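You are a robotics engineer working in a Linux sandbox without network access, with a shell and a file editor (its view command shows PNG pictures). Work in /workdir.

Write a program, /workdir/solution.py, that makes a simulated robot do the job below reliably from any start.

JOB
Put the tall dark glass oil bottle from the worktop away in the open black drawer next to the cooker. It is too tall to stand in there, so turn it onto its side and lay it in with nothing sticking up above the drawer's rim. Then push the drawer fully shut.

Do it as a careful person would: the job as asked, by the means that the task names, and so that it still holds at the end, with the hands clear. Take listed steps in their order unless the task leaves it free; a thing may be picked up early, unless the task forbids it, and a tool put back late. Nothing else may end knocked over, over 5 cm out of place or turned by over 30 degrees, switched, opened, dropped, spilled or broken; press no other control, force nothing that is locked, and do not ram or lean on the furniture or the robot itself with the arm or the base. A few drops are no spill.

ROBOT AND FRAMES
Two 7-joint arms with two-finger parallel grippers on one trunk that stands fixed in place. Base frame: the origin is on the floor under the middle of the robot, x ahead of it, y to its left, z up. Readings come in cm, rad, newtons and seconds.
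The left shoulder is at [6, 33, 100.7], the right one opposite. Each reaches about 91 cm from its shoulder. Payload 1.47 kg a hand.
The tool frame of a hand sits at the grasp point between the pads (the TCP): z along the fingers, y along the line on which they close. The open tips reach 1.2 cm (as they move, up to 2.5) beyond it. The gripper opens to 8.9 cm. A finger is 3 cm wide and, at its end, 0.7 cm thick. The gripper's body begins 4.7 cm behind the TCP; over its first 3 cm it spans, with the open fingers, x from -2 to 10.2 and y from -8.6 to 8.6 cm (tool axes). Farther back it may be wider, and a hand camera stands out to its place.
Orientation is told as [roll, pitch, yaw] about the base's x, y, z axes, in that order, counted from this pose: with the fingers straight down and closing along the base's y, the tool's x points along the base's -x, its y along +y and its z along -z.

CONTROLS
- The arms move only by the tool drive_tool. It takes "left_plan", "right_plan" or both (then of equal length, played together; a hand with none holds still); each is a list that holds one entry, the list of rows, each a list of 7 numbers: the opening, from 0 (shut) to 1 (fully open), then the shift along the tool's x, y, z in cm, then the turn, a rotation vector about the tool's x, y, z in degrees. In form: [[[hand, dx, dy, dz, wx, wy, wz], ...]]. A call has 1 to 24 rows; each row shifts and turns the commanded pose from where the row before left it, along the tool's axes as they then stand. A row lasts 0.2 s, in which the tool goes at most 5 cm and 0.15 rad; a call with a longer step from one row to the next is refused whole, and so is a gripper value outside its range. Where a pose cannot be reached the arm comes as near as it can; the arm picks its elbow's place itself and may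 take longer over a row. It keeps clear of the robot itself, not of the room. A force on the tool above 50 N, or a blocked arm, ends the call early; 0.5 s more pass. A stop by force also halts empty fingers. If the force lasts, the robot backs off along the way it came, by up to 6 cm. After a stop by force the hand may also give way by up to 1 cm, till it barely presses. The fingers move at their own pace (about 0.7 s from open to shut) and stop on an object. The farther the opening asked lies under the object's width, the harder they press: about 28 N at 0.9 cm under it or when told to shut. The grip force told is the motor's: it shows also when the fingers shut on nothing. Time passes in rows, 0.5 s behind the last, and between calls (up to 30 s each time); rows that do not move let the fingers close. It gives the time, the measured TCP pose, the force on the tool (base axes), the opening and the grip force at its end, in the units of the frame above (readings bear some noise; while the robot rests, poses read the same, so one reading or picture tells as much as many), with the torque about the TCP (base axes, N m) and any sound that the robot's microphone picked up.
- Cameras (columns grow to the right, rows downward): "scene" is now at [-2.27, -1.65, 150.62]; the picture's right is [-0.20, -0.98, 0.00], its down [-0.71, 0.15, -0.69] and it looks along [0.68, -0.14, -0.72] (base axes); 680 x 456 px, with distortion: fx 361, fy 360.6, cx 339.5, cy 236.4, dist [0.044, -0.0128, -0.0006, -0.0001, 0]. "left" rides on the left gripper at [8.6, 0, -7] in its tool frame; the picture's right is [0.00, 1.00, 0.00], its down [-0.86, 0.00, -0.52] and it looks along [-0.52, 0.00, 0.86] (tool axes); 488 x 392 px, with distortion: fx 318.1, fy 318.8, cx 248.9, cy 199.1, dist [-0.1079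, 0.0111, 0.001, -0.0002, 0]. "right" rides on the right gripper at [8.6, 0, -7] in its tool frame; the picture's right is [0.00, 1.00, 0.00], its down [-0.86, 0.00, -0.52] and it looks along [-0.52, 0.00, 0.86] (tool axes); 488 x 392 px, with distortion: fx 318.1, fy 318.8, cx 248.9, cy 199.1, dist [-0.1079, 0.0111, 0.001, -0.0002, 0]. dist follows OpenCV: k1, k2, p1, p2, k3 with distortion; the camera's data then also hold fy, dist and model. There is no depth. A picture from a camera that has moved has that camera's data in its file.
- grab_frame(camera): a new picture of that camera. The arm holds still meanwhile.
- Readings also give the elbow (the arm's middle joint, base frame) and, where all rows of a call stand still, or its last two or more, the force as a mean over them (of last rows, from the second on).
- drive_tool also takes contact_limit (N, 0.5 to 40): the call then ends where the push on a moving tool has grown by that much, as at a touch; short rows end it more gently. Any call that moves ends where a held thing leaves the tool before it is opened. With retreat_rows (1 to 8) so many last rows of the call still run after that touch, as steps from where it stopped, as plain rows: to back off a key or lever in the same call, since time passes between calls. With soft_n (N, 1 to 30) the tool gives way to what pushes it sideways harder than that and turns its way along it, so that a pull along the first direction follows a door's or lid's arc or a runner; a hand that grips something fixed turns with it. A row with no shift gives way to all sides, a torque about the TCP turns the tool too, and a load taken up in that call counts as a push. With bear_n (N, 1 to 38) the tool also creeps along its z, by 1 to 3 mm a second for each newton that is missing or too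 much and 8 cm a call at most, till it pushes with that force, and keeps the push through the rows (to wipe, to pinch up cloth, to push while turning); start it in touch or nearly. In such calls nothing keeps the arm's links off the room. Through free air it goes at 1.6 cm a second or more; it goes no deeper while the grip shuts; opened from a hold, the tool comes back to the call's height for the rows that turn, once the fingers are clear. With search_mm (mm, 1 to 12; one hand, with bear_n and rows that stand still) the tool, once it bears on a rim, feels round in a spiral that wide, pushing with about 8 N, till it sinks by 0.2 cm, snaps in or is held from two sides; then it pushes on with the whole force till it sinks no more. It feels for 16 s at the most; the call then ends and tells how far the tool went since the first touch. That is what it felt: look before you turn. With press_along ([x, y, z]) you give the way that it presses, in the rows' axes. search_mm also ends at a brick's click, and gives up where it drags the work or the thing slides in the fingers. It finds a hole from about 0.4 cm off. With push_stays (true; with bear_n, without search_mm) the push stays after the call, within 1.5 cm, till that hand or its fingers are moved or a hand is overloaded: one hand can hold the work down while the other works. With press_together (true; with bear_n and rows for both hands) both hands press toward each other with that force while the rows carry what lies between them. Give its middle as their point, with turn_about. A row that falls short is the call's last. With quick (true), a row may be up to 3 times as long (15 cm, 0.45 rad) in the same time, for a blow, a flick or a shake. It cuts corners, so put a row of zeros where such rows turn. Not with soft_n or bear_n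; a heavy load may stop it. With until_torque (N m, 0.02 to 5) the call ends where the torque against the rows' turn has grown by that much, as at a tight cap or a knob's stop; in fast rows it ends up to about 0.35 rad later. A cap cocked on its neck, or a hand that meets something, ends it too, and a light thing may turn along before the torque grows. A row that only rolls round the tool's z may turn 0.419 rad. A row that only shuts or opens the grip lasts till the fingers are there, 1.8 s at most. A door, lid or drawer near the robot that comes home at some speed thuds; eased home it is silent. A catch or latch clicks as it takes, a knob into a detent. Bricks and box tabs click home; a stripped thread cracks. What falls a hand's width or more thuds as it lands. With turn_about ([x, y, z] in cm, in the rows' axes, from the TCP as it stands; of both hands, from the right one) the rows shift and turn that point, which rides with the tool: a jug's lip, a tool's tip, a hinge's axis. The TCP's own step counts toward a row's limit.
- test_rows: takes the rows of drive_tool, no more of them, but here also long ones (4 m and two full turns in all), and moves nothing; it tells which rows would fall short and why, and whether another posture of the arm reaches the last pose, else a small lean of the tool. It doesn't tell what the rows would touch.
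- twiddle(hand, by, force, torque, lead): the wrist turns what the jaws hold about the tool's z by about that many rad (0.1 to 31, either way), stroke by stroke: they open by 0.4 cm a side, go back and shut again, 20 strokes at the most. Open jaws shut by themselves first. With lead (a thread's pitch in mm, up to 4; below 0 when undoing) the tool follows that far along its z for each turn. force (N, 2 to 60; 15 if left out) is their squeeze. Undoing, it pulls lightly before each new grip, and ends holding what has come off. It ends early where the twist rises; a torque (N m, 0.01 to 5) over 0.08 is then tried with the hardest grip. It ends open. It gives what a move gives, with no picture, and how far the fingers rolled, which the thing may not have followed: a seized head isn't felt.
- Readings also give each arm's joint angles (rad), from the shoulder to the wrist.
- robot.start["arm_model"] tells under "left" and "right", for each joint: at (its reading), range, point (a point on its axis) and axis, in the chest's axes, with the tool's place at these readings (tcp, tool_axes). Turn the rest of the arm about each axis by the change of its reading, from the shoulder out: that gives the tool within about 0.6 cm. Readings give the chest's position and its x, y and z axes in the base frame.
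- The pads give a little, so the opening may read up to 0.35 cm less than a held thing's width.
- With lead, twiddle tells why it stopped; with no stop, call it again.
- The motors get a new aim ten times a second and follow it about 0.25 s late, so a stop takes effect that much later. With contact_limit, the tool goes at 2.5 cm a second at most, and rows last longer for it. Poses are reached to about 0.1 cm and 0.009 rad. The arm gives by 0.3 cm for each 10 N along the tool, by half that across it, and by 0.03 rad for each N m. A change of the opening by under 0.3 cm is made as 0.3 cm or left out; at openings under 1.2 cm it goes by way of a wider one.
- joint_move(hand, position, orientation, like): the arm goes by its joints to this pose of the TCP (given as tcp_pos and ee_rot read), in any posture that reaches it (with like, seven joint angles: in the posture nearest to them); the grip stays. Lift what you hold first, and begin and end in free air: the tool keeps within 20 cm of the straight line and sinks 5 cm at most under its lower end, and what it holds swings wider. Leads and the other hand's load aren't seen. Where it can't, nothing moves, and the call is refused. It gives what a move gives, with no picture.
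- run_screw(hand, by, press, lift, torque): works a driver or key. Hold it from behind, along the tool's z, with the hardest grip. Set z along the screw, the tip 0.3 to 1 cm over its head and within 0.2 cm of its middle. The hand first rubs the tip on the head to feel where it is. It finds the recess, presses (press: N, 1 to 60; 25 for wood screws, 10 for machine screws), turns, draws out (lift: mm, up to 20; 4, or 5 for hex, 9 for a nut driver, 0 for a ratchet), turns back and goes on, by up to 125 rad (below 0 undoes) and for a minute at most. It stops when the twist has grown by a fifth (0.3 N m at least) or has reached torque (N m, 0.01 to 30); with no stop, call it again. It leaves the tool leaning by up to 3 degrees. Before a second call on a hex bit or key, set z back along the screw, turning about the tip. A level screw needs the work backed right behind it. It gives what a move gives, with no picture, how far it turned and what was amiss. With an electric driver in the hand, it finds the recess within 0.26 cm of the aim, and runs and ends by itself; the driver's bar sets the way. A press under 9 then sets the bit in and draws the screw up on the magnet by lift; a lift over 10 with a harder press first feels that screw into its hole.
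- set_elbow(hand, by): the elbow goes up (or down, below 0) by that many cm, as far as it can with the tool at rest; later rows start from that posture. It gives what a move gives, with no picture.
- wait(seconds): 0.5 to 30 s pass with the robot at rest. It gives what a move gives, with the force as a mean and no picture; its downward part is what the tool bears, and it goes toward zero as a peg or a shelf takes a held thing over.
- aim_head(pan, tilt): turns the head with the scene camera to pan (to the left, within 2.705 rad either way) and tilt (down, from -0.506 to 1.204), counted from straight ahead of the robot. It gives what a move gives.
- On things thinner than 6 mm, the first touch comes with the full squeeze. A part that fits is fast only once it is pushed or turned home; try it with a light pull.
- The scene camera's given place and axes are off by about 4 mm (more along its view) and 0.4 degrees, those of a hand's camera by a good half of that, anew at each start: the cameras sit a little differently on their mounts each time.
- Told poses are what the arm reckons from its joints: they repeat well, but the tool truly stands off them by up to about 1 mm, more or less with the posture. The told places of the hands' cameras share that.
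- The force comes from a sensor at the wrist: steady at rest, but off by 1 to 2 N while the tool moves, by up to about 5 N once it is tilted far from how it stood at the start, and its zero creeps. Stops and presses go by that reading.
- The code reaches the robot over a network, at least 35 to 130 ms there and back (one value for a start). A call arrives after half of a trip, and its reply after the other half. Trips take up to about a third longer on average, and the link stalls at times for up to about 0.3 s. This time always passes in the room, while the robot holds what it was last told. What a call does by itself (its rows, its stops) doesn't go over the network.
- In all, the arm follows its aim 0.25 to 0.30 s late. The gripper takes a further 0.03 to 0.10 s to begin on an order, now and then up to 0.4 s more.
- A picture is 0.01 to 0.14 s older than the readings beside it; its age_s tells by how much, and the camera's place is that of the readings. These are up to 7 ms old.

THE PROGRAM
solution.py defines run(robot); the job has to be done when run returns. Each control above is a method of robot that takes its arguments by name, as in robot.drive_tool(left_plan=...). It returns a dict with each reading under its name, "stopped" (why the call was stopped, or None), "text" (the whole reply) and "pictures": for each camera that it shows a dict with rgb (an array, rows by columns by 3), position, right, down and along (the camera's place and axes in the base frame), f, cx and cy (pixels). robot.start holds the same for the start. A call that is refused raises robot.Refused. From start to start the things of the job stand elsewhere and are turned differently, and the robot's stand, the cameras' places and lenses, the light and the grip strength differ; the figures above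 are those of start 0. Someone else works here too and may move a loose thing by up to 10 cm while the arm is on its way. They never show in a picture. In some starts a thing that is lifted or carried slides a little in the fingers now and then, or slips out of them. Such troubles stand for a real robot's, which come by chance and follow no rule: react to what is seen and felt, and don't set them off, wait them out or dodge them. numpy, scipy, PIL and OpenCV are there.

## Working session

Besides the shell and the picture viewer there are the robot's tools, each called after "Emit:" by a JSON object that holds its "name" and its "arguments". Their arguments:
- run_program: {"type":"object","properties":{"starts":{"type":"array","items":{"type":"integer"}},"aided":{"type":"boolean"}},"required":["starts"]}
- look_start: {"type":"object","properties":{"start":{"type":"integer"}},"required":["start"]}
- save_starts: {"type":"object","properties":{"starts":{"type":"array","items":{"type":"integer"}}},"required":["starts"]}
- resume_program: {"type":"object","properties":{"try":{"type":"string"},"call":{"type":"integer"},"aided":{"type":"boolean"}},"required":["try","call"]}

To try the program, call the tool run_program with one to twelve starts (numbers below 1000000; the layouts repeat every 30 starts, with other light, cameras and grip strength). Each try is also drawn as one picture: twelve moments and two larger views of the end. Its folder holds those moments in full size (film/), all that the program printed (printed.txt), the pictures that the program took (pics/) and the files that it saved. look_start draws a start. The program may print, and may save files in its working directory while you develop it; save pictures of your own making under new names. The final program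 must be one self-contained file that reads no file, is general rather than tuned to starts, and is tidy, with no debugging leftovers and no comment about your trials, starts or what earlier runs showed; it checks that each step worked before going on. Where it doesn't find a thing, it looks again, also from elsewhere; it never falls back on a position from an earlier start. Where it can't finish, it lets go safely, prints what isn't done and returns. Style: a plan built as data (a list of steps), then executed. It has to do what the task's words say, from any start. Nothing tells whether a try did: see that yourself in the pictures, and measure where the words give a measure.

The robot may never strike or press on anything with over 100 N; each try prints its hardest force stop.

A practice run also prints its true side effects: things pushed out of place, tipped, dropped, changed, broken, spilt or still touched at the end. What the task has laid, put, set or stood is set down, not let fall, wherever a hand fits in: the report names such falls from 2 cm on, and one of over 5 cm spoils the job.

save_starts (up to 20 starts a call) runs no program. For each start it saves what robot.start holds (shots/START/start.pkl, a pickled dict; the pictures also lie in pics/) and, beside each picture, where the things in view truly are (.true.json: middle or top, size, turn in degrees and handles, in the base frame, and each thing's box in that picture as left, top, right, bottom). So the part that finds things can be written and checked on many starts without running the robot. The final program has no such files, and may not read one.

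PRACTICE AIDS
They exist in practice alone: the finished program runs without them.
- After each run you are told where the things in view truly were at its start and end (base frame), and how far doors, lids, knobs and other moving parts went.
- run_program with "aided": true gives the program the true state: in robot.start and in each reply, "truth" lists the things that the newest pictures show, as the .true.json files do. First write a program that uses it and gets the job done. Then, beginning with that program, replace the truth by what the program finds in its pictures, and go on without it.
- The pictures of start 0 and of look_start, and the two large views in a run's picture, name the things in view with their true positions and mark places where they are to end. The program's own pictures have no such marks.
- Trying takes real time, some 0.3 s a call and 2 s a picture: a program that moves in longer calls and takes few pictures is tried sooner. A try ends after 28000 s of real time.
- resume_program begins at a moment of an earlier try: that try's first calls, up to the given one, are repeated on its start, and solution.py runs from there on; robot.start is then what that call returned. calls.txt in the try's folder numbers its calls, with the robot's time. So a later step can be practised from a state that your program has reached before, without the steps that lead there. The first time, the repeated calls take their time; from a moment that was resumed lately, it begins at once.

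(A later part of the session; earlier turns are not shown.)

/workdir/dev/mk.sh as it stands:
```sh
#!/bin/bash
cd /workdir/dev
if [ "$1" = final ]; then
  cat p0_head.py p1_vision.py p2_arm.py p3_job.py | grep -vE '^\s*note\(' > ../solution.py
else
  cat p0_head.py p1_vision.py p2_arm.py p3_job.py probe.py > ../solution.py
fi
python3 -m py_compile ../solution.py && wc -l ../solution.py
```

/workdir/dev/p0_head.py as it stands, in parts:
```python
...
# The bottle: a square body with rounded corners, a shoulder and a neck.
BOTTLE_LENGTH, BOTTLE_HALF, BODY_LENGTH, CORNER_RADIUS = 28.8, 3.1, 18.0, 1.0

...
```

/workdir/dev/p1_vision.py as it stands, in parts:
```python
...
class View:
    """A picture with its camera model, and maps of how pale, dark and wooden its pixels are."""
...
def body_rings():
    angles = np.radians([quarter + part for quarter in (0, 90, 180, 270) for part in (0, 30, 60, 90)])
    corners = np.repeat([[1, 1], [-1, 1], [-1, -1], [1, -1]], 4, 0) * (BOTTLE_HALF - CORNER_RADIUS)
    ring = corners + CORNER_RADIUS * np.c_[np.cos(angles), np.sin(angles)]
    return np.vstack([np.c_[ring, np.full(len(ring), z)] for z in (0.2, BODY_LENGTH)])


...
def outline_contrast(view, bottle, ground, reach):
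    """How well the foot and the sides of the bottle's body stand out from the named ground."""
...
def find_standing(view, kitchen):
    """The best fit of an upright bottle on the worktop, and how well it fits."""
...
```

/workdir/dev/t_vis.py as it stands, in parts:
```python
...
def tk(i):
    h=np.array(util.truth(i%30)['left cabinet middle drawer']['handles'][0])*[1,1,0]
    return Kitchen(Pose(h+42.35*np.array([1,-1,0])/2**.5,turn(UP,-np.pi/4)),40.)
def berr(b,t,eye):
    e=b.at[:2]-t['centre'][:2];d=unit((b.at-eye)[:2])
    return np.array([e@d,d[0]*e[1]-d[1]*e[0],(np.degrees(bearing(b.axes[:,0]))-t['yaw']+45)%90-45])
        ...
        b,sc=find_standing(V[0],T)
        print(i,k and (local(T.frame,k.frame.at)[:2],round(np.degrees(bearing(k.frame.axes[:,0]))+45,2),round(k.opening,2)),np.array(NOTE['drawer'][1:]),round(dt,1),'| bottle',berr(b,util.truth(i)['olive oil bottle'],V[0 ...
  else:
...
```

```bash
cd /workdir/dev && cat > t_tune.py <<'EOF'
from t_vis import *
import itertools
D=[]
for f in sorted(glob.glob('../runs/004*/data.pkl')):
    i=int(f.split('start')[1].split('/')[0])
    for d in pickle.load(open(f,'rb')):
        if d['tag'] in('view','near13','near7') and d['cam']=='right' and 'olive oil bottle' in d['truth']:
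            D.append((i,d['tag'],View(d['pic'],d['cam']),d['truth']['olive oil bottle']))
def rings(h0,h1,r,z0):
    angles = np.radians([q + p for q in (0, 90, 180, 270) for p in (0, 30, 60, 90)])
    out=[]
    for h,z in((h0,z0),(h1,18)):
        c = np.repeat([[1, 1], [-1, 1], [-1, -1], [1, -1]], 4, 0) * (h - r)
        out.append(np.c_[c + r * np.c_[np.cos(angles), np.sin(angles)],np.full(16,z)])
    return np.vstack(out)
import t_vis
for par in [(3.1,3.1,1,.2),(2.9,2.9,1,.2),(2.8,2.9,1,.2),(2.8,2.9,.6,.2),(2.7,2.9,1,.2),(2.9,2.9,1.4,.2),(2.9,2.9,1,.8),(2.8,2.8,1,.5)]:
    t_vis.BODY_RINGS=rings(*par);E=[];S=[]
    for i,tag,v,t in D:
        b,sc=find_standing(v,tk(i));E.append(berr(b,t,v.eye));S.append(outline_contrast(v,b,'wood',(.12,.25,.5)))
    E=np.array(E);print(par,'mean',E.mean(0),'sd',E.std(0),'max',abs(E).max(0),round(np.mean(S),3))
EOF
python3 t_tune.py
```

```text
(3.1, 3.1, 1, 0.2) mean [ 0.72 -0.03 -3.7 ] sd [0.32 0.32 8.77] max [ 1.26  0.61 19.38] 0.628
(2.9, 2.9, 1, 0.2) mean [ 0.01  0.02 -0.99] sd [0.38 0.19 3.57] max [0.69 0.38 6.97] 0.637
(2.8, 2.9, 1, 0.2) mean [-0.14  0.02 -1.62] sd [0.39 0.18 5.89] max [ 0.82  0.34 15.5 ] 0.623
(2.8, 2.9, 0.6, 0.2) mean [ 0.07 -0.01 -2.67] sd [0.35 0.23 6.37] max [ 0.63  0.47 22.72] 0.63
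(2.7, 2.9, 1, 0.2) mean [-0.28  0.03 -1.58] sd [0.35 0.25 6.99] max [ 0.9   0.62 17.28] 0.597
(2.9, 2.9, 1.4, 0.2) mean [-0.15  0.05 -1.17] sd [ 0.43  0.19 10.27] max [ 1.07  0.35 19.1 ] 0.624
(2.9, 2.9, 1, 0.8) mean [-0.18 -0.02 -2.65] sd [0.34 0.24 6.86] max [ 0.77  0.58 20.15] 0.65
(2.8, 2.8, 1, 0.5) mean [-0.32  0.   -4.53] sd [0.38 0.22 8.58] max [ 1.11  0.38 19.66] 0.63
```

```bash
cd /workdir/dev && sed -i 's/^BOTTLE_LENGTH, BOTTLE_HALF, BODY_LENGTH, CORNER_RADIUS = 28.8, 3.1, 18.0, 1.0/BOTTLE_LENGTH, BOTTLE_HALF, BODY_LENGTH = 28.8, 3.1, 18.0\nOUTLINE_HALF, CORNER_RADIUS = 2.9, 1.0/' p0_head.py && sed -i 's/(BOTTLE_HALF - CORNER_RADIUS)/(OUTLINE_HALF - CORNER_RADIUS)/' p1_vision.py && ./mk.sh dev
```

```text
886 ../solution.py
```

Emit:
{"name": "run_program", "arguments": {"starts": [30,31,32,33,35,37], "aided": true}}

```text
start 30: the program ran to its end; ended at 86 s after 48 calls; force stops 0; side effects: none; picture: runs/005_start30/film.png
truly, at the start (base frame, cm): olive oil bottle middle [82.9, -11.2, 105.8], turned -169.0 degrees; left cabinet middle drawer middle [61.1, 4.3, 50.5], slid to 40.0 (shut 0.0, open 42.0)
truly, at the end (base frame, cm): olive oil bottle middle [91.0, -29.1, 46.8], turned -108.0 degrees; left cabinet middle drawer middle [89.4, -24.0, 50.5], slid to -0.0 (shut 0.0, open 42.0); front left knob middle [49.4, -28.3, 82.1], turned to 0.0 degrees (shut 0.0, open 160.0); back left knob middle [40.9, -36.8, 82.1], turned to 0.0 degrees (shut 0.0, open 160.0); left cabinet top drawer middle [90.6, -25.3, 76.4], slid to 0.0 (shut 0.0, open 42.0)
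truly, parts that move: left cabinet middle drawer slides from 0 (shut) to 420 (open) mm: 400 at the start, -0 to 400 on the way, -0 at the end; front left knob turns from 0 (shut) to 160 (open) degrees: 0 at the start, 0 to 0 on the way, 0 at the end; back left knob turns from 0 (shut) to 160 (open) degrees: 0 at the start, 0 to 0 on the way, 0 at the end; left cabinet top drawer slides from 0 (shut) to 420 (open) mm: 0 at the start, 0 to 0 on the way, 0 at the end; right sink unit sink cupboard door turns from 0 (shut) to 94 (open) degrees: 0 at the start, 0 to 0 on the way, 0 at the end

start 31: the program ran to its end; ended at 87 s after 48 calls; force stops 0; side effects: none; picture: runs/005_start31/film.png
truly, at the start (base frame, cm): olive oil bottle middle [76.1, -16.0, 105.8], turned -50.0 degrees; left cabinet middle drawer middle [57.5, 0.7, 50.5], slid to 40.0 (shut 0.0, open 42.0); lid middle [76.1, -16.0, 119.5], turned -50.0 degrees
truly, at the end (base frame, cm): olive oil bottle middle [84.9, -30.8, 46.8], turned 70.0 degrees; left cabinet middle drawer middle [85.8, -27.5, 50.5], slid to -0.0 (shut 0.0, open 42.0); front left knob middle [45.9, -31.9, 82.1], turned to 0.0 degrees (shut 0.0, open 160.0); left cabinet top drawer middle [87.1, -28.8, 76.4], slid to 0.0 (shut 0.0, open 42.0)
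truly, parts that move: left cabinet middle drawer slides from 0 (shut) to 420 (open) mm: 400 at the start, -0 to 400 on the way, -0 at the end; front left knob turns from 0 (shut) to 160 (open) degrees: 0 at the start, 0 to 0 on the way, 0 at the end; back left knob turns from 0 (shut) to 160 (open) degrees: 0 at the start, 0 to 0 on the way, 0 at the end; left cabinet top drawer slides from 0 (shut) to 420 (open) mm: 0 at the start, 0 to 0 on the way, 0 at the end; right sink unit sink cupboard door turns from 0 (shut) to 94 (open) degrees: 0 at the start, 0 to 0 on the way, 0 at the end

start 32: the program ran to its end; ended at 85 s after 48 calls; force stops 0; side effects: none; picture: runs/005_start32/film.png
truly, at the start (base frame, cm): olive oil bottle middle [85.5, -3.3, 105.8], turned 18.0 degrees; left cabinet middle drawer middle [61.1, 4.3, 50.5], slid to 40.0 (shut 0.0, open 42.0)
truly, at the end (base frame, cm): olive oil bottle middle [87.4, -27.7, 46.8], turned 71.0 degrees; left cabinet middle drawer middle [89.4, -24.0, 50.5], slid to -0.0 (shut 0.0, open 42.0); front left knob middle [49.4, -28.3, 82.1], turned to 0.0 degrees (shut 0.0, open 160.0); back left knob middle [40.9, -36.8, 82.1], turned to 0.0 degrees (shut 0.0, open 160.0); left cabinet top drawer middle [90.6, -25.3, 76.4], slid to 0.0 (shut 0.0, open 42.0)
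truly, parts that move: left cabinet middle drawer slides from 0 (shut) to 420 (open) mm: 400 at the start, -0 to 400 on the way, -0 at the end; front left knob turns from 0 (shut) to 160 (open) degrees: 0 at the start, 0 to 0 on the way, 0 at the end; left cabinet top drawer slides from 0 (shut) to 420 (open) mm: 0 at the start, 0 to 0 on the way, 0 at the end; right sink unit sink cupboard door turns from 0 (shut) to 94 (open) degrees: 0 at the start, 0 to 0 on the way, 0 at the end; back left knob turns from 0 (shut) to 160 (open) degrees: 0 at the start, 0 to 0 on the way, 0 at the end

start 33: the program ran to its end; ended at 82 s after 45 calls; force stops 0; side effects: none; picture: runs/005_start33/film.png
truly, at the start (base frame, cm): olive oil bottle middle [85.5, -11.5, 105.8], turned 75.0 degrees; left cabinet middle drawer middle [64.6, 7.8, 50.5], slid to 40.0 (shut 0.0, open 42.0); front left knob middle [52.9, -24.8, 82.1], turned to 0.0 degrees (shut 0.0, open 160.0); back left knob middle [44.5, -33.3, 82.1], turned to 0.0 degrees (shut 0.0, open 160.0)
truly, at the end (base frame, cm): left cabinet middle drawer middle [92.9, -20.5, 50.5], slid to -0.0 (shut 0.0, open 42.0); front left knob middle [52.9, -24.8, 82.1], turned to 0.0 degrees (shut 0.0, open 160.0); back left knob middle [44.5, -33.3, 82.1], turned to 0.0 degrees (shut 0.0, open 160.0); left cabinet top drawer middle [94.2, -21.7, 76.4], slid to 0.0 (shut 0.0, open 42.0)
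truly, parts that move: left cabinet middle drawer slides from 0 (shut) to 420 (open) mm: 400 at the start, -0 to 400 on the way, -0 at the end; front left knob turns from 0 (shut) to 160 (open) degrees: 0 at the start, 0 to 0 on the way, 0 at the end; back left knob turns from 0 (shut) to 160 (open) degrees: 0 at the start, 0 to 0 on the way, 0 at the end; left cabinet top drawer slides from 0 (shut) to 420 (open) mm: 0 at the start, 0 to 0 on the way, 0 at the end; right sink unit sink cupboard door turns from 0 (shut) to 94 (open) degrees: 0 at the start, 0 to 0 on the way, 0 at the end

start 35: the program ran to its end; ended at 87 s after 45 calls; force stops 0; side effects: none; picture: runs/005_start35/film.png
truly, at the start (base frame, cm): olive oil bottle middle [72.1, -20.5, 105.8], turned -135.0 degrees; left cabinet middle drawer middle [46.9, -9.9, 50.5], slid to 40.0 (shut 0.0, open 42.0); lid middle [72.1, -20.5, 119.5], turned -135.0 degrees
truly, at the end (base frame, cm): olive oil bottle middle [75.1, -40.5, 46.8], turned 44.0 degrees; left cabinet middle drawer middle [75.2, -38.2, 50.5], slid to -0.0 (shut 0.0, open 42.0); left cabinet top drawer middle [76.5, -39.4, 76.4], slid to 0.0 (shut 0.0, open 42.0)
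truly, parts that move: left cabinet middle drawer slides from 0 (shut) to 420 (open) mm: 400 at the start, 0 to 400 on the way, -0 at the end; left cabinet top drawer slides from 0 (shut) to 420 (open) mm: 0 at the start, 0 to 0 on the way, 0 at the end; front left knob turns from 0 (shut) to 160 (open) degrees: 0 at the start, 0 to 0 on the way, 0 at the end; back left knob turns from 0 (shut) to 160 (open) degrees: 0 at the start, 0 to 0 on the way, 0 at the end; right sink unit sink cupboard door turns from 0 (shut) to 94 (open) degrees: 0 at the start, 0 to 0 on the way, 0 at the end

start 37: the program ran to its end; ended at 28 s after 24 calls; force stops 0; side effects: oil is still touched; picture: runs/005_start37/film.png
truly, at the start (base frame, cm): olive oil bottle middle [92.6, -12.9, 105.8], turned 49.0 degrees; left cabinet middle drawer middle [57.5, 0.7, 50.5], slid to 40.0 (shut 0.0, open 42.0)
truly, at the end (base frame, cm): olive oil bottle middle [91.5, -11.8, 108.9], turned 50.0 degrees; left cabinet middle drawer middle [57.5, 0.7, 50.5], slid to 40.0 (shut 0.0, open 42.0); lid middle [92.1, -11.8, 122.6], turned 50.0 degrees; left cabinet top drawer middle [87.1, -28.8, 76.4], slid to 0.0 (shut 0.0, open 42.0)
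truly, parts that move: left cabinet middle drawer slides from 0 (shut) to 420 (open) mm: 400 at the start, 400 to 400 on the way, 400 at the end; left cabinet top drawer slides from 0 (shut) to 420 (open) mm: 0 at the start, 0 to 0 on the way, 0 at the end; front left knob turns from 0 (shut) to 160 (open) degrees: 0 at the start, 0 to 0 on the way, 0 at the end
carry_bottle the arm fell short
```

```bash
cd /workdir/runs && ls && cut -c1-250 005_start37/log.txt && cut -c1-250 005_start30/log.txt
```

```text
003_start0
004_start22
004_start3
004_start5
004_start7
004_start8
004_start9
005_start30
005_start31
005_start32
005_start33
005_start35
005_start37
# step clear_view
[1] drive l t=2.2 p=[27.98, 34.01, 131.96] q=[ 0.7  -0.5  -0.33  1.34 -0.2   2.27 -2.86] F=[0.3, -0.1, -0.1] T=[0.0, 0.04, 0.01] w=8.88 ff=0.0 
[2] joint r t=5.7 p=[54.46, -50.66, 123.53] q=[-0.16 -0.45 -0.05  2.47  0.51 -0.31 -0.48] F=[0.2, 0.2, 0.1] T=[-0.02, 0.01, 0.02] w=8.88 ff=0.1 
# step locate_drawer
[3] aim_h r t=7.0 p=[54.47, -50.67, 123.52] q=[-0.16 -0.45 -0.05  2.47  0.51 -0.31 -0.48] F=[0.3, -0.1, 0.2] T=[-0.01, 0.02, 0.04] w=8.88 ff=0.1 
[4] pic scene truth [92.6, -12.9, 105.8] 49.0 0 in hand [-13.14 -48.54  25.8 ]
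# drawer [43.83 13.82 -0.8  39.29] 0.9471299 0.7732801472568864
# kitchen [ 71.27 -14.3    0.  ] -45.71 39.29 ERR [-0.87 -0.94  0.  ]
# step locate_bottle
[5] aim_h r t=8.5 p=[54.47, -50.67, 123.52] q=[-0.16 -0.45 -0.05  2.47  0.51 -0.31 -0.48] F=[0.2, -0.1, 0.3] T=[0.0, 0.03, 0.05] w=8.88 ff=0.0 
[6] pic scene truth [92.6, -12.9, 105.8] 49.0 0 in hand [-13.14 -48.54  25.8 ]
# bottle [ 92.1  -12.94  91.4 ] [0. 0. 1.] 63.4 0.8436281840006511 ERR [-0.5  -0.04  0.  ] 14.4
# step face_bottle
[7] joint r t=11.8 p=[71.72, -6.86, 109.68] q=[ 1.56  0.93 -1.45  1.79 -0.37  0.17  1.36] F=[0.3, -0.2, 0.1] T=[0.01, 0.0, 0.04] w=8.88 ff=0.0 
# enter 21 2.253688269124784 [ 1.56  0.92 -1.45  1.79 -0.4   0.17  1.39] 1
[8] pic right truth [92.6, -12.9, 105.8] 49.0 0 in hand [ 1.88 -0.27 22.  ]
# bottle [ 93.32 -12.39  91.4 ] [0. 0. 1.] 68.8 0.8392202377319335 ERR [0.72 0.51 0.  ] 19.8
# step reach_bottle
[9] joint r t=14.6 p=[72.11, -10.91, 109.62] q=[ 1.45  0.75 -1.2   1.93  0.68 -0.25  0.13] F=[-0.1, -0.2, 0.3] T=[0.0, 0.03, 0.07] w=8.88 ff=0.1 
# enter 35 2.038676143128038 [ 1.44  0.75 -1.17  1.91  0.76 -0.25  0.04] 1
# allows True
[10] drive r t=15.4 p=[72.12, -10.92, 109.54] q=[ 1.45  0.75 -1.2   1.93  0.68 -0.25  0.13] F=[-0.1, -0.2, 0.2] T=[0.0, 0.01, 0.07] w=8.88 ff=0.1 
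[11] pic right truth [92.6, -12.9, 105.8] 49.0 0 in hand [ 1.71  0.55 20.84]
# bottle [ 92.89 -12.67  91.4 ] [0. 0. 1.] 50.4 0.8507298151652019 ERR [0.29 0.23 0.  ] 1.4
# allows True
[12] drive r t=17.6 p=[79.4, -11.8, 107.64] q=[ 1.13  0.86 -1.    1.65  0.61 -0.22  0.18] F=[0.1, -0.2, 0.4] T=[0.0, 0.04, 0.06] w=8.88 ff=0.1 
[13] pic right truth [92.6, -12.9, 105.8] 49.0 0 in hand [ 1.65  0.18 13.27]
# bottle [ 92.83 -12.7   91.4 ] [0. 0. 1.] 52.2 0.79595521291097 ERR [0.23 0.2  0.  ] 3.2
# allows True
[14] drive r t=19.1 p=[86.09, -12.19, 105.69] q=[ 0.9   1.04 -0.94  1.31  0.59 -0.12  0.25] F=[0.1, -0.1, 0.3] T=[-0.01, 0.03, 0.04] w=8.88 ff=0.1 
[15] pic right truth [92.6, -12.9, 105.8] 49.0 0 in hand [1.81 0.26 6.29]
# bottle [ 94.21 -12.    91.4 ] [0. 0. 1.] -0.0 0.660044542948405 ERR [1.61 0.9  0.  ] 41.0
# allows False
[16] drive r t=21.8 p=[93.79, -11.87, 104.04] q=[ 0.45  1.44 -1.16  0.39  0.54  0.27  0.62] F=[-1.3, 0.0, 1.1] T=[-0.03, 0.0, 0.05] w=8.88 ff=0.1  right hand out of reach, approached as far as the arm can: row 9 (row 9: the arm is stretched; short by
# step lift_bottle
[17] wait r t=22.8 p=[93.8, -11.96, 104.03] q=[ 0.45  1.44 -1.15  0.4   0.54  0.27  0.62] F=[-1.2, -0.2, 0.8] T=[0.01, 0.0, 0.08] w=8.88 ff=0.0 
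[18] drive r t=24.5 p=[93.82, -12.13, 104.1] q=[ 0.44  1.44 -1.15  0.39  0.52  0.28  0.63] F=[-1.5, -2.4, 2.0] T=[-0.24, 0.06, 0.04] w=7.08 ff=27.9 
[19] pic right truth [93.5, -12.2, 105.9] 50.0 5 in hand [ 1.66  0.1  -0.77]
# allows False
[20] drive r t=26.4 p=[93.58, -12.02, 106.96] q=[ 0.42  1.38 -1.01  0.37  0.38  0.31  0.64] F=[-0.1, -0.2, -7.5] T=[-0.01, -0.01, 0.06] w=6.88 ff=27.9 
[21] pic right truth [93.2, -12.2, 108.6] 48.0 3 in hand [ 1.49  0.2  -0.78]
[22] wait r t=27.5 p=[93.58, -12.02, 106.96] q=[ 0.42  1.38 -1.01  0.37  0.38  0.31  0.64] F=[0.0, 0.0, -7.5] T=[-0.01, -0.01, 0.04] w=6.88 ff=27.6 
# weight [-1.2 -0.2  8.3]
# step carry_bottle
# allows False
[23] drive r t=28.4 p=[91.84, -11.43, 106.97] q=[ 0.21  1.48 -1.32 -0.06  0.62  0.47  0.73] F=[0.9, -0.9, -6.4] T=[0.02, 0.1, 0.1] w=6.88 ff=27.5  right hand out of reach, approached as far as the arm can: row 1 (row 1: joint 4 at its end (1 is at th
[24] pic right truth [91.5, -11.8, 108.9] 50.0 2 in hand [ 1.79  0.39 -0.8 ]
# step clear_view
[1] drive l t=2.1 p=[28.07, 33.99, 132.0] q=[ 0.67 -0.49 -0.32  1.34 -0.19  2.27 -2.88] F=[0.3, 0.2, -0.1] T=[-0.04, 0.04, 0.0] w=8.88 ff=0.0 
[2] joint r t=5.5 p=[54.46, -50.77, 123.52] q=[-0.15 -0.44 -0.05  2.47  0.49 -0.32 -0.47] F=[0.3, -0.4, -0.8] T=[0.0, -0.07, 0.11] w=8.88 ff=0.0 
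# step locate_drawer
[3] aim_h r t=6.8 p=[54.48, -50.72, 123.52] q=[-0.15 -0.44 -0.05  2.47  0.49 -0.32 -0.47] F=[-0.1, -0.2, -0.6] T=[0.0, -0.06, 0.13] w=8.88 ff=0.0 
[4] pic scene truth [82.9, -11.2, 105.8] -169.0 0 in hand [-15.18 -46.83  16.13]
# drawer [47.89 17.59 -0.79 39.68] 0.950617 0.7480149049025315
# kitchen [ 75.8  -10.61   0.  ] -45.3 39.68 ERR [-0.27 -0.08  0.  ]
# step locate_bottle
[5] aim_h r t=8.5 p=[54.48, -50.72, 123.52] q=[-0.15 -0.44 -0.05  2.47  0.49 -0.32 -0.47] F=[-0.2, -0.4, -0.8] T=[0.0, -0.09, 0.17] w=8.88 ff=0.2 
[6] pic scene truth [82.9, -11.2, 105.8] -169.0 0 in hand [-15.18 -46.83  16.13]
# bottle [ 83.94 -11.47  91.4 ] [0. 0. 1.] 2.8 0.8076107025146484 ERR [ 1.04 -0.27  0.  ] -8.2
# step face_bottle
[7] joint r t=11.5 p=[62.71, -12.51, 109.61] q=[ 1.02  0.16 -0.39  2.22  0.96 -0.69 -0.59] F=[0.2, -0.8, -0.7] T=[0.06, -0.07, 0.23] w=8.88 ff=0.0 
# enter 45 5.607100374637305 [ 1.06  0.16 -0.43  2.23  0.94 -0.69 -0.57] 1
[8] pic right truth [82.9, -11.2, 105.8] -169.0 0 in hand [ 1.6  -0.41 20.52]
# bottle [ 83.08 -10.94  91.4 ] [0. 0. 1.] 95.6 0.9592154184977214 ERR [0.18 0.26 0.  ] -5.4
# step reach_bottle
[9] joint r t=13.0 p=[61.91, -13.0, 109.57] q=[ 0.99  0.1  -0.38  2.3   0.82 -0.68 -0.52] F=[0.0, -0.6, -0.2] T=[0.05, -0.01, 0.2] w=8.88 ff=0.0 
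# enter 44 5.752584177806558 [ 0.93  0.09 -0.32  2.3   0.82 -0.69 -0.51] 1
# allows True
[10] drive r t=13.9 p=[61.91, -13.1, 109.57] q=[ 0.98  0.09 -0.38  2.31  0.81 -0.68 -0.5 ] F=[0.2, -0.6, -0.3] T=[0.05, 0.0, 0.21] w=8.88 ff=0.1 
[11] pic right truth [82.9, -11.2, 105.8] -169.0 0 in hand [ 1.81  0.2  21.33]
# bottle [ 83.05 -10.95  91.4 ] [0. 0. 1.] 6.5 0.959381103515625 ERR [0.15 0.25 0.  ] -4.5
# allows True
[12] drive r t=15.5 p=[69.66, -12.32, 107.61] q=[ 0.78  0.33 -0.3   2.07  0.66 -0.6  -0.36] F=[-0.1, -0.3, -0.5] T=[0.03, -0.04, 0.16] w=8.88 ff=0.1 
[13] pic right truth [82.9, -11.2, 105.8] -169.0 0 in hand [ 1.72  0.12 13.3 ]
# bottle [ 82.91 -11.01  91.4 ] [0. 0. 1.] 6.6 0.949456532796224 ERR [0.01 0.19 0.  ] -4.4
# allows True
[14] drive r t=17.2 p=[76.21, -11.58, 105.71] q=[ 0.66  0.54 -0.27  1.83  0.55 -0.54 -0.25] F=[0.4, -0.7, -0.3] T=[0.05, 0.0, 0.22] w=8.88 ff=0.1 
[15] pic right truth [82.9, -11.2, 105.8] -169.0 0 in hand [1.78 0.3  6.45]
# bottle [ 82.76 -10.95  91.4 ] [0. 0. 1.] 10.7 0.9142210642496745 ERR [-0.14  0.25  0.  ] -0.3
# allows True
[16] drive r t=19.8 p=[82.75, -10.94, 103.87] q=[ 0.62  0.77 -0.33  1.5   0.58 -0.41 -0.24] F=[0.1, -0.9, -0.3] T=[0.05, -0.01, 0.24] w=8.88 ff=0.0 
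# step lift_bottle
[17] wait r t=20.9 p=[82.71, -10.9, 103.85] q=[ 0.62  0.77 -0.32  1.5   0.58 -0.41 -0.24] F=[0.3, -0.6, -0.4] T=[0.04, -0.02, 0.2] w=8.88 ff=0.1 
[18] drive r t=22.8 p=[82.72, -10.97, 103.9] q=[ 0.62  0.77 -0.32  1.51  0.57 -0.41 -0.24] F=[-0.6, -2.7, -0.7] T=[0.0, -0.05, 0.26] w=6.32 ff=27.7 
[19] pic right truth [82.9, -11.0, 105.8] -169.0 1 in hand [ 1.88  0.06 -0.33]
# allows False
[20] drive r t=24.8 p=[82.7, -10.86, 107.0] q=[ 0.65  0.73 -0.36  1.49  0.59 -0.35 -0.26] F=[0.1, 1.2, 0.8] T=[0.11, -0.03, 0.18] w=6.13 ff=27.5 
[21] pic right truth [82.9, -10.9, 105.8] -173.0 0 in hand [-1.11  0.06  0.5 ]
[22] wait r t=26.0 p=[82.7, -10.87, 107.01] q=[ 0.65  0.73 -0.36  1.49  0.59 -0.35 -0.26] F=[0.5, 1.2, 2.0] T=[0.13, -0.02, 0.23] w=6.13 ff=28.1 
# weight [-0.2 -1.8 -2.4]
# step carry_bottle
# allows True
[23] drive r t=29.3 p=[58.31, 3.0, 106.74] q=[ 0.51  0.19  0.12  2.3   0.05 -0.65 -0.05] F=[0.2, -0.6, -2.2] T=[0.02, 0.08, 0.22] w=6.16 ff=28.5 
[24] pic right truth [58.6, 3.2, 105.6] -145.0 12 in hand [-1.    0.    0.65]
# step turn_bottle
[25] REFUSED joint_move it found no way there; nothing moved
[26] joint r t=32.1 p=[54.44, -50.77, 123.46] q=[-0.33 -0.45  0.    2.5   0.07 -0.29 -0.07] F=[0.2, -0.3, -8.7] T=[0.02, 0.01, 0.12] w=6.16 ff=28.0 
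[27] pic right truth [54.9, -50.9, 122.3] 160.0 17 in hand [-1.05 -0.04  0.68]
[28] joint r t=36.8 p=[57.12, 3.7, 93.98] q=[ 0.63  0.47  0.08  1.53 -0.3   1.03 -1.95] F=[-0.5, -0.1, -7.8] T=[0.16, 0.3, 0.03] w=6.16 ff=27.7 
[29] pic right truth [58.5, 3.2, 93.0] -19.0 76 in hand [-1.17  0.01  1.32]
# enter 98 3.7704951746521687 [ 0.66  0.46  0.04  1.54 -0.29  1.02 -1.96] 2
# step lay_bottle
# allows True
[30] drive r t=42.3 p=[61.07, 0.16, 51.09] q=[ 0.61  1.4  -0.06  1.22 -0.45  0.39 -1.78] F=[0.0, 0.0, -7.5] T=[0.19, 0.36, 0.05] w=6.16 ff=27.8 
[31] pic right truth [62.4, -0.5, 50.1] -19.0 76 in hand [-1.16 -0.16  1.35]
[32] drive r t=45.9 p=[60.93, 0.09, 47.8] q=[ 0.62  1.52 -0.08  1.11 -0.45  0.39 -1.75] F=[-1.0, -0.2, -3.1] T=[0.05, 0.09, 0.13] w=6.16 ff=27.5 stopped in row 14 (right hand): the force on the tool changed by as much as was asked; the commanded pose
[33] pic right truth [62.3, -0.5, 46.8] 67.0 90 in hand [-1.14 -0.08  1.39]
# touch stopped in row 14 (right hand): the force on the tool changed by as much as was asked; the commanded pose now lies on the row's line, as far along as the tool got [ 0.26 -0.06  1.56]
[34] drive r t=47.1 p=[60.96, 0.08, 47.83] q=[ 0.61  1.52 -0.05  1.11 -0.45  0.4  -1.78] F=[-0.4, -0.1, -0.4] T=[0.01, -0.08, 0.03] w=7.91 ff=0.0 
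# allows True
[35] drive r t=49.0 p=[59.1, 0.65, 54.55] q=[ 0.63  1.26 -0.05  1.4  -0.48  0.37 -1.74] F=[-0.2, -0.3, -0.2] T=[0.04, -0.04, 0.04] w=7.91 ff=0.0 
# allows True
[36] drive r t=51.8 p=[59.14, 0.74, 81.81] q=[ 0.56  0.61  0.08  1.68 -0.4   0.74 -1.9 ] F=[-0.2, -0.2, 0.0] T=[0.04, -0.03, 0.03] w=7.91 ff=0.0 
# step inspect_bottle
[37] pic right truth [62.3, -0.5, 46.8] 67.0 90 in hand [ 5.89 -0.08 34.68]
# step face_drawer
[38] drive r t=53.5 p=[59.14, 0.73, 81.8] q=[ 0.56  0.61  0.08  1.68 -0.39  0.74 -1.9 ] F=[-0.3, -0.3, -0.2] T=[0.05, -0.05, 0.03] w=0.0 ff=22.4 
[39] joint r t=55.6 p=[37.98, 16.2, 80.0] q=[ 1.14  0.74  0.04  1.49 -0.56  1.19 -0.89] F=[-0.3, -0.2, -0.6] T=[0.01, -0.06, 0.05] w=0.0 ff=22.9 
# enter 42 5.444996928103667 [ 1.12  0.74  0.05  1.49 -0.56  1.19 -0.89] 1
# allows True
[40] drive r t=57.9 p=[37.9, 16.37, 65.5] q=[ 1.13  1.04  0.02  1.41 -0.61  0.99 -0.79] F=[0.1, -0.1, 0.1] T=[0.04, 0.01, 0.02] w=0.0 ff=22.6 
# step push_drawer
[41] drive r t=63.4 p=[46.14, 8.03, 65.43] q=[ 1.02  0.97 -0.06  1.58 -0.71  0.85 -0.83] F=[-1.6, 2.6, -1.5] T=[0.02, -0.03, 0.04] w=0.0 ff=23.1 
[42] drive r t=68.9 p=[54.6, -0.64, 65.6] q=[ 0.9   0.96 -0.15  1.64 -0.81  0.74 -0.88] F=[-2.0, 2.7, -1.4] T=[0.04, -0.03, 0.09] w=0.0 ff=22.2 
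[43] drive r t=74.5 p=[63.08, -9.21, 65.55] q=[ 0.76  1.02 -0.24  1.58 -0.89  0.65 -0.96] F=[-2.1, 2.3, -1.7] T=[0.05, -0.03, 0.11] w=0.0 ff=22.5 
[44] drive r t=77.3 p=[67.05, -13.29, 65.54] q=[ 0.69  1.07 -0.28  1.52 -0.92  0.61 -1.  ] F=[-0.7, 0.9, -0.8] T=[-0.01, -0.06, 0.08] w=0.0 ff=22.6 
# push None [-4.25 -8.1  65.54]
[45] drive r t=81.8 p=[68.55, -14.49, 65.54] q=[ 0.65  1.08 -0.28  1.48 -0.91  0.6  -1.04] F=[-1.8, 0.6, 0.3] T=[-0.02, -0.05, 0.04] w=0.0 ff=23.2 stopped in row 19 (right hand): the force on the tool changed by as much as was asked; the commanded po
# home stopped in row 19 (right hand): the force on the tool changed by as much as was asked; the commanded pose now lies on the row's line, as far along as the tool got [-2.34 -7.88 65.54] : click
stopped in row 19 (right hand): the force on the tool changed by as much as was asked; the commanded pose now lies on the row's line, as far along as the tool got
# step withdraw
# allows True
[46] drive r t=84.4 p=[57.02, -3.15, 73.42] q=[ 0.9   0.8  -0.19  1.71 -0.86  0.84 -0.93] F=[0.0, -0.3, -0.8] T=[-0.02, -0.05, 0.05] w=0.0 ff=22.8 
[47] pic right truth [91.0, -29.1, 46.8] -108.0 90 in hand [-13.5    5.9   48.16]
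[48] drive r t=86.1 p=[57.06, -3.14, 73.42] q=[ 0.9   0.8  -0.19  1.71 -0.86  0.84 -0.93] F=[-0.5, -0.1, -0.8] T=[-0.03, -0.1, 0.07] w=8.88 ff=0.0 
```

View /workdir/runs/005_start30/film.png

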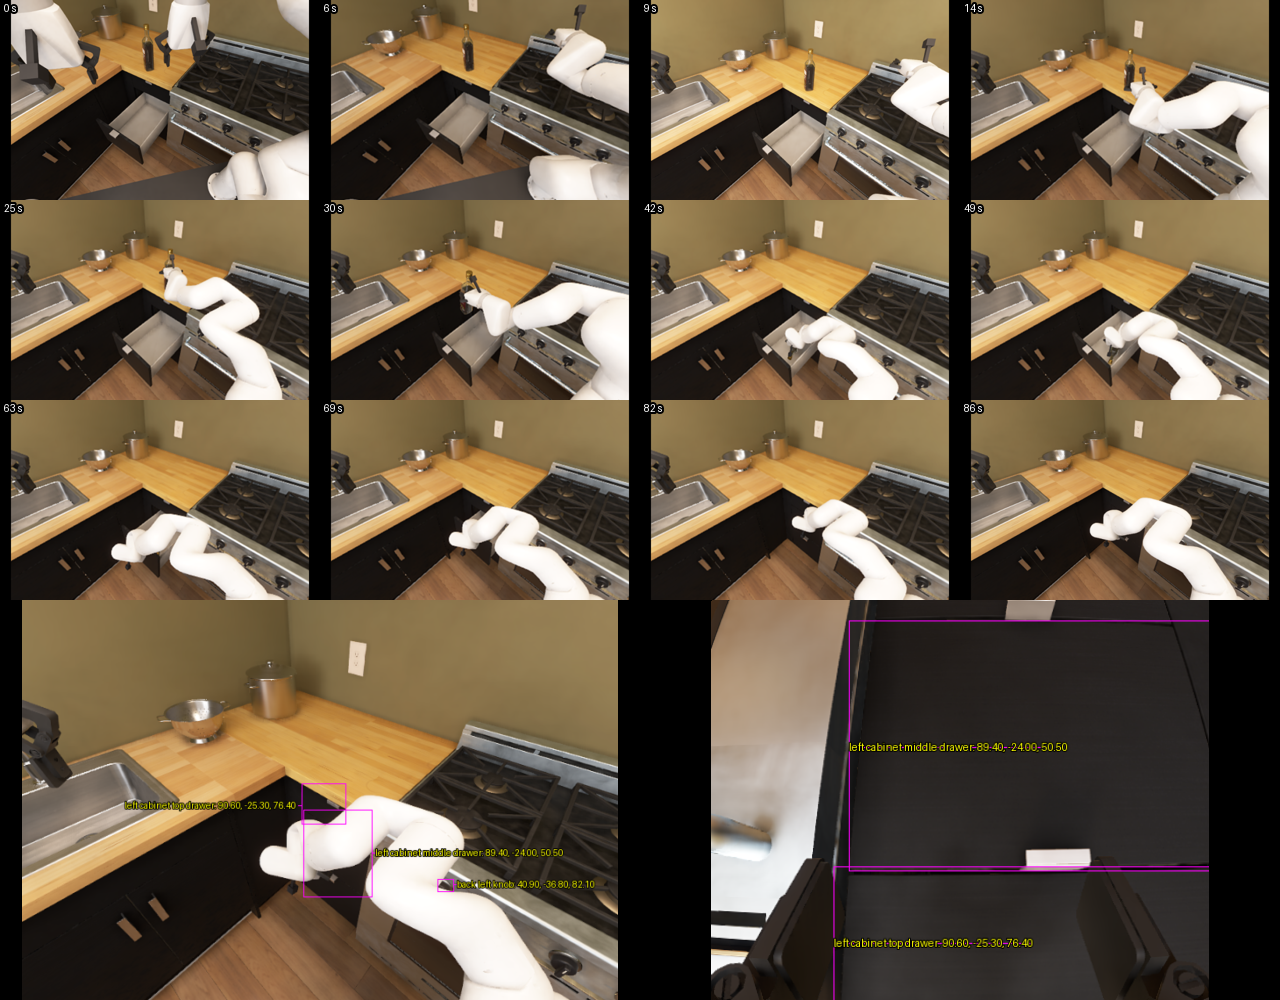

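```bash
cd /workdir/dev && cat > lg.sh <<'EOF'
#!/bin/bash
# compact log from the grip on
for s in "$@"; do echo "== $s"; grep -E 'REFUSED|# (kitchen|bottle|weight|touch|home|push|enter|step (lift|carry|turn|lay|recover|face_b|reach))|in hand|Error|line ' ../runs/$s/log.txt | grep -v 'pic scene' | sed -e 's/stopped in row \([0-9]*\).*tool got/stop\1/' -e 's/ \[0. 0. 1.\]//' -e 's/\(\.[0-9][0-9]\)[0-9]*/\1/g' | cut -c1-150 | tr '\n' '|' | sed -e 's/|# step/\n# step/g' -e 's/pic right truth//g'; echo; done
EOF
chmod +x lg.sh; ./lg.sh 005_start31 005_start32 005_start33 005_start35
```

```text
== 005_start31
# kitchen [ 72.83 -13.6    0.  ] -45.45 39.35 ERR [-0.26  0.65  0.  ]|# bottle [ 77.58 -16.05  91.4 ] 51.2 0.76 ERR [ 1.48 -0.05  0.  ] 11.2
# step face_bottle|# enter 28 4.00 [-0.61  0.56  0.22  1.54 -1.79 -1.17  1.12] 1|[8]  [76.1, -16.0, 105.8] -50.0 0 in hand [ 1.64 -1.28 20.67]|# bottle [ 76.07 -15.47  91.4 ] 48.2 0.66 ERR [-0.03  0.53  0.  ] 8.2
# step reach_bottle|# enter 32 4.96 [-0.53  0.41  0.1   1.78 -1.66 -1.16  1.01] 1|[11]  [76.1, -16.0, 105.8] -50.0 0 in hand [ 1.56  0.42 21.17]|# bottle [ 76.07 -15.77  91.4 ] 42.3 0.74 ERR [-0.03  0.23  0.  ] 2.3|[13]  [76.1, -16.0, 105.8] -50.0 0 in hand [ 1.82  0.17 13.32]|# bottle [ 76.12 -15.85  91.4 ] -49.1 0.65 ERR [0.02 0.15 0.  ] 0.9|[15]  [76.1, -16.0, 105.8] -50.0 0 in hand [1.83 0.09 6.38]|# bottle [ 76.16 -15.88  91.4 ] 40.2 0.50 ERR [0.06 0.12 0.  ] 0.2
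# step lift_bottle|[19]  [76.1, -16.0, 105.8] -48.0 0 in hand [ 1.86  0.02 -0.59]|[21]  [76.1, -16.0, 108.7] -48.0 0 in hand [ 1.79  0.03 -0.62]|# weight [0.1 0.  7.8]
# step carry_bottle|[24]  [55.1, -0.2, 108.9] -62.0 0 in hand [ 1.84 -0.01 -0.61]
# step turn_bottle|[25] REFUSED joint_move it found no way there; nothing moved|[27]  [54.2, -50.6, 125.3] -116.0 5 in hand [ 1.85  0.   -0.57]|[29]  [52.8, 1.3, 93.4] 69.0 87 in hand [1.6  0.02 0.17]|# enter 114 3.85 [ 0.66  0.32  0.03  1.75 -0.28  0.96 -1.95] 2
# step lay_bottle|[31]  [56.5, -2.3, 50.2] 69.0 89 in hand [ 1.72 -0.    0.52]|[33]  [56.4, -2.3, 46.8] 70.0 90 in hand [ 1.71 -0.03  0.51]|# touch stop14 [0.05 0.03 1.51]|[37]  [56.4, -2.3, 46.8] 70.0 90 in hand [ 8.66 -0.   33.88]|# enter 44 5.42 [ 1.1   0.62  0.1   1.69 -0.6   1.13 -0.82] 1|# push None [-4.35 -8.08 65.59]|# home stop19 [-2.34 -7.95 65.47] : click|[47]  [84.9, -30.8, 46.8] 70.0 90 in hand [-11.14   5.02  46.03]|
== 005_start32
# kitchen [ 75.68 -10.45   0.  ] -45.56 39.27 ERR [-0.47 -0.05  0.  ]|# bottle [86.23 -3.24 91.4 ] 13.1 0.87 ERR [0.73 0.06 0.  ] -4.9
# step face_bottle|# enter 41 5.63 [ 0.83  0.21 -0.28  2.18  0.56 -0.59 -0.33] 1|[8]  [85.5, -3.3, 105.8] 18.0 0 in hand [ 1.62 -0.21 20.83]|# bottle [85.56 -3.33 91.4 ] 104.3 0.95 ERR [ 0.06 -0.03  0.  ] -3.7
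# step reach_bottle|# enter 42 5.71 [ 0.89  0.18 -0.38  2.23  0.45 -0.58 -0.25] 1|[11]  [85.5, -3.3, 105.8] 18.0 0 in hand [ 1.86 -0.23 21.47]|# bottle [85.59 -3.34 91.4 ] 14.4 0.95 ERR [ 0.09 -0.04  0.  ] -3.6|[13]  [85.5, -3.3, 105.8] 18.0 0 in hand [ 1.84  0.2  13.35]|# bottle [85.51 -3.33 91.4 ] 15.5 0.95 ERR [ 0.01 -0.03  0.  ] -2.5|[15]  [85.5, -3.3, 105.8] 18.0 0 in hand [ 1.8  -0.1   6.52]|# bottle [85.39 -3.3  91.4 ] 16.7 0.88 ERR [-0.11  0.    0.  ] -1.3
# step lift_bottle|[19]  [85.5, -3.3, 105.8] 17.0 0 in hand [ 1.88 -0.03 -0.32]|[21]  [85.5, -3.2, 108.8] 17.0 0 in hand [ 1.86 -0.04 -0.37]|# weight [ 0.2 -0.7  8.2]
# step carry_bottle|[24]  [58.2, 3.1, 108.8] 38.0 0 in hand [ 1.89  0.   -0.39]
# step turn_bottle|[25] REFUSED joint_move it found no way there; nothing moved|[27]  [54.4, -50.7, 125.5] -17.0 5 in hand [ 1.94 -0.15 -0.36]|[29]  [55.2, 4.7, 93.9] -115.0 90 in hand [ 2.   -0.03 -0.3 ]|# enter 99 3.76 [ 0.68  0.47  0.02  1.53 -0.28  1.02 -1.95] 2
# step lay_bottle|[31]  [58.8, 1.2, 50.7] -112.0 90 in hand [ 2.06 -0.04 -0.28]|[33]  [58.7, 1.1, 46.8] -108.0 90 in hand [ 1.98 -0.05 -0.36]|# touch stop17 [-0.02  0.05  0.7 ]|[37]  [58.7, 1.1, 46.8] -112.0 90 in hand [ 9.52 -0.02 33.72]|# enter 42 5.44 [ 1.12  0.75  0.06  1.48 -0.56  1.19 -0.89] 1|# push None [-4.59 -7.95 65.48]|# home stop21 [-2.03 -8.01 65.54] : click|[47]  [87.4, -27.7, 46.8] 71.0 90 in hand [-10.95   4.56  45.93]|
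== 005_start33
# kitchen [79.4  -7.14  0.  ] -45.87 39.26 ERR [-0.18 -0.17  0.  ]|# bottle [ 87.67 -11.88  91.4 ] -9.1 0.91 ERR [ 2.17 -0.38  0.  ] 5.9
# step face_bottle|# enter 27 4.24 [-0.32  0.2   0.93  1.95 -1.86  0.81  2.01] 1|[8]  [85.5, -11.5, 105.8] 75.0 0 in hand [ 1.22 -0.01 19.32]|# bottle [ 85.7 -11.3  91.4] -11.0 0.95 ERR [0.2 0.2 0. ] 4.0
# step reach_bottle|# enter 26 4.29 [-0.28  0.18  0.95  1.98 -1.81  0.88  2.01] 1|[11]  [85.5, -11.5, 105.8] 75.0 0 in hand [ 1.75  0.23 21.34]|# bottle [ 85.67 -11.34  91.4 ] 77.7 0.96 ERR [0.17 0.16 0.  ] 2.7|[13]  [85.5, -11.5, 105.8] 75.0 0 in hand [ 1.86  0.17 13.42]|# bottle [ 85.63 -11.36  91.4 ] -12.2 0.95 ERR [0.13 0.14 0.  ] 2.8|[15]  [85.5, -11.5, 105.8] 75.0 0 in hand [1.83 0.2  6.43]|# bottle [ 85.56 -11.34  91.4 ] 77.0 0.92 ERR [0.06 0.16 0.  ] 2.0
# step lift_bottle|[19]  [85.5, -11.4, 105.8] 76.0 0 in hand [ 1.84 -0.02 -0.59]|[21]  [85.6, -11.4, 108.8] 76.0 0 in hand [ 1.8  -0.02 -0.53]|# weight [0.1 0.  7.9]
# step carry_bottle|[24]  [61.8, 6.5, 108.8] 122.0 0 in hand [ 1.83 -0.06 -0.59]
# step turn_bottle|[26]  [60.0, 8.7, 94.1] -136.0 90 in hand [ 1.77  0.02 -0.56]|# enter 20 1.14 [ 0.66  0.58  0.05  1.41 -0.34  0.92 -1.44] 1
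# step lay_bottle|[28]  [63.7, 5.1, 51.1] -135.0 90 in hand [ 1.79  0.02 -0.56]|[30]  [63.4, 5.1, 47.1] -135.0 90 in hand [ 1.87  0.02 -0.6 ]|# touch stop16 [ 0.04 -0.11  0.83]|[34]  [64.1, 5.8, 46.8] -135.0 90 in hand [ 9.23 -6.12 33.11]|# enter 42 5.43 [ 1.1   0.94  0.06  1.15 -0.55  1.3  -0.98] 1|# push None [-4.31 -8.05 65.6 ]|# home stop20 [-2.34 -8.   65.51] : click|[44]  [93.0, -23.0, 46.8] -135.0 90 in hand [-11.17   7.11  46.1 ]|
== 005_start35
# kitchen [ 62.03 -24.76   0.  ] -44.95 39.61 ERR [-0.    0.12  0.  ]|# bottle [ 73.4  -20.63  91.4 ] 53.0 0.88 ERR [ 1.3  -0.13  0.  ] 8.0
# step face_bottle|# enter 38 4.85 [-0.71  0.05  0.23  2.05  1.41  1.3  -2.05] 1|[8]  [72.1, -20.5, 105.8] -135.0 0 in hand [ 1.58 -1.18 20.85]|# bottle [ 71.53 -20.44  91.4 ] -38.5 0.74 ERR [-0.57  0.06  0.  ] 6.5
# step reach_bottle|# enter 37 4.86 [-0.71 -0.05  0.21  2.15  1.43  1.3  -2.06] 1|[11]  [72.1, -20.5, 105.8] -135.0 0 in hand [ 1.95  0.35 21.85]|# bottle [ 71.47 -20.44  91.4 ] 49.4 0.82 ERR [-0.63  0.06  0.  ] 4.4|[13]  [72.1, -20.5, 105.8] -135.0 0 in hand [ 1.89  0.74 13.81]|# bottle [ 71.56 -20.44  91.4 ] 47.9 0.80 ERR [-0.54  0.06  0.  ] 2.9|[15]  [72.1, -20.5, 105.8] -135.0 0 in hand [1.93 0.4  6.85]|# bottle [ 71.81 -20.39  91.4 ] 37.3 0.69 ERR [-0.29  0.11  0.  ] -7.7
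# step lift_bottle|[19]  [71.9, -20.3, 105.8] -133.0 1 in hand [ 1.76 -0.01 -0.29]|[21]  [72.0, -20.1, 108.7] -131.0 0 in hand [ 1.81 -0.03 -0.15]|# weight [-0.1  0.1  7.8]
# step carry_bottle|[24]  [44.5, -11.2, 108.6] -153.0 0 in hand [ 1.69 -0.03 -0.16]
# step turn_bottle|[26]  [43.1, -8.6, 94.0] -62.0 86 in hand [ 1.56  0.1  -0.37]|# enter 139 3.73 [ 0.52 -0.07  0.14  2.22 -0.3   0.98 -1.54] 1
# step lay_bottle|[28]  [46.7, -12.4, 50.9] -53.0 86 in hand [ 1.6   0.08 -0.33]|[30]  [46.6, -12.1, 46.8] -135.0 90 in hand [ 1.69  0.14 -0.17]|# touch stop16 [-0.05 -0.1   0.83]|[34]  [46.7, -12.1, 46.8] 44.0 90 in hand [ 9.04  0.24 33.87]|# enter 43 5.41 [ 1.11  0.62  0.09  1.7  -0.59  1.13 -0.83] 1|# push None [-4.27  7.99 65.57]|# home stop17 [-2.55  8.01 65.45] : click|[44]  [75.1, -40.5, 46.8] 44.0 90 in hand [-11.06  -9.98  45.83]|
```

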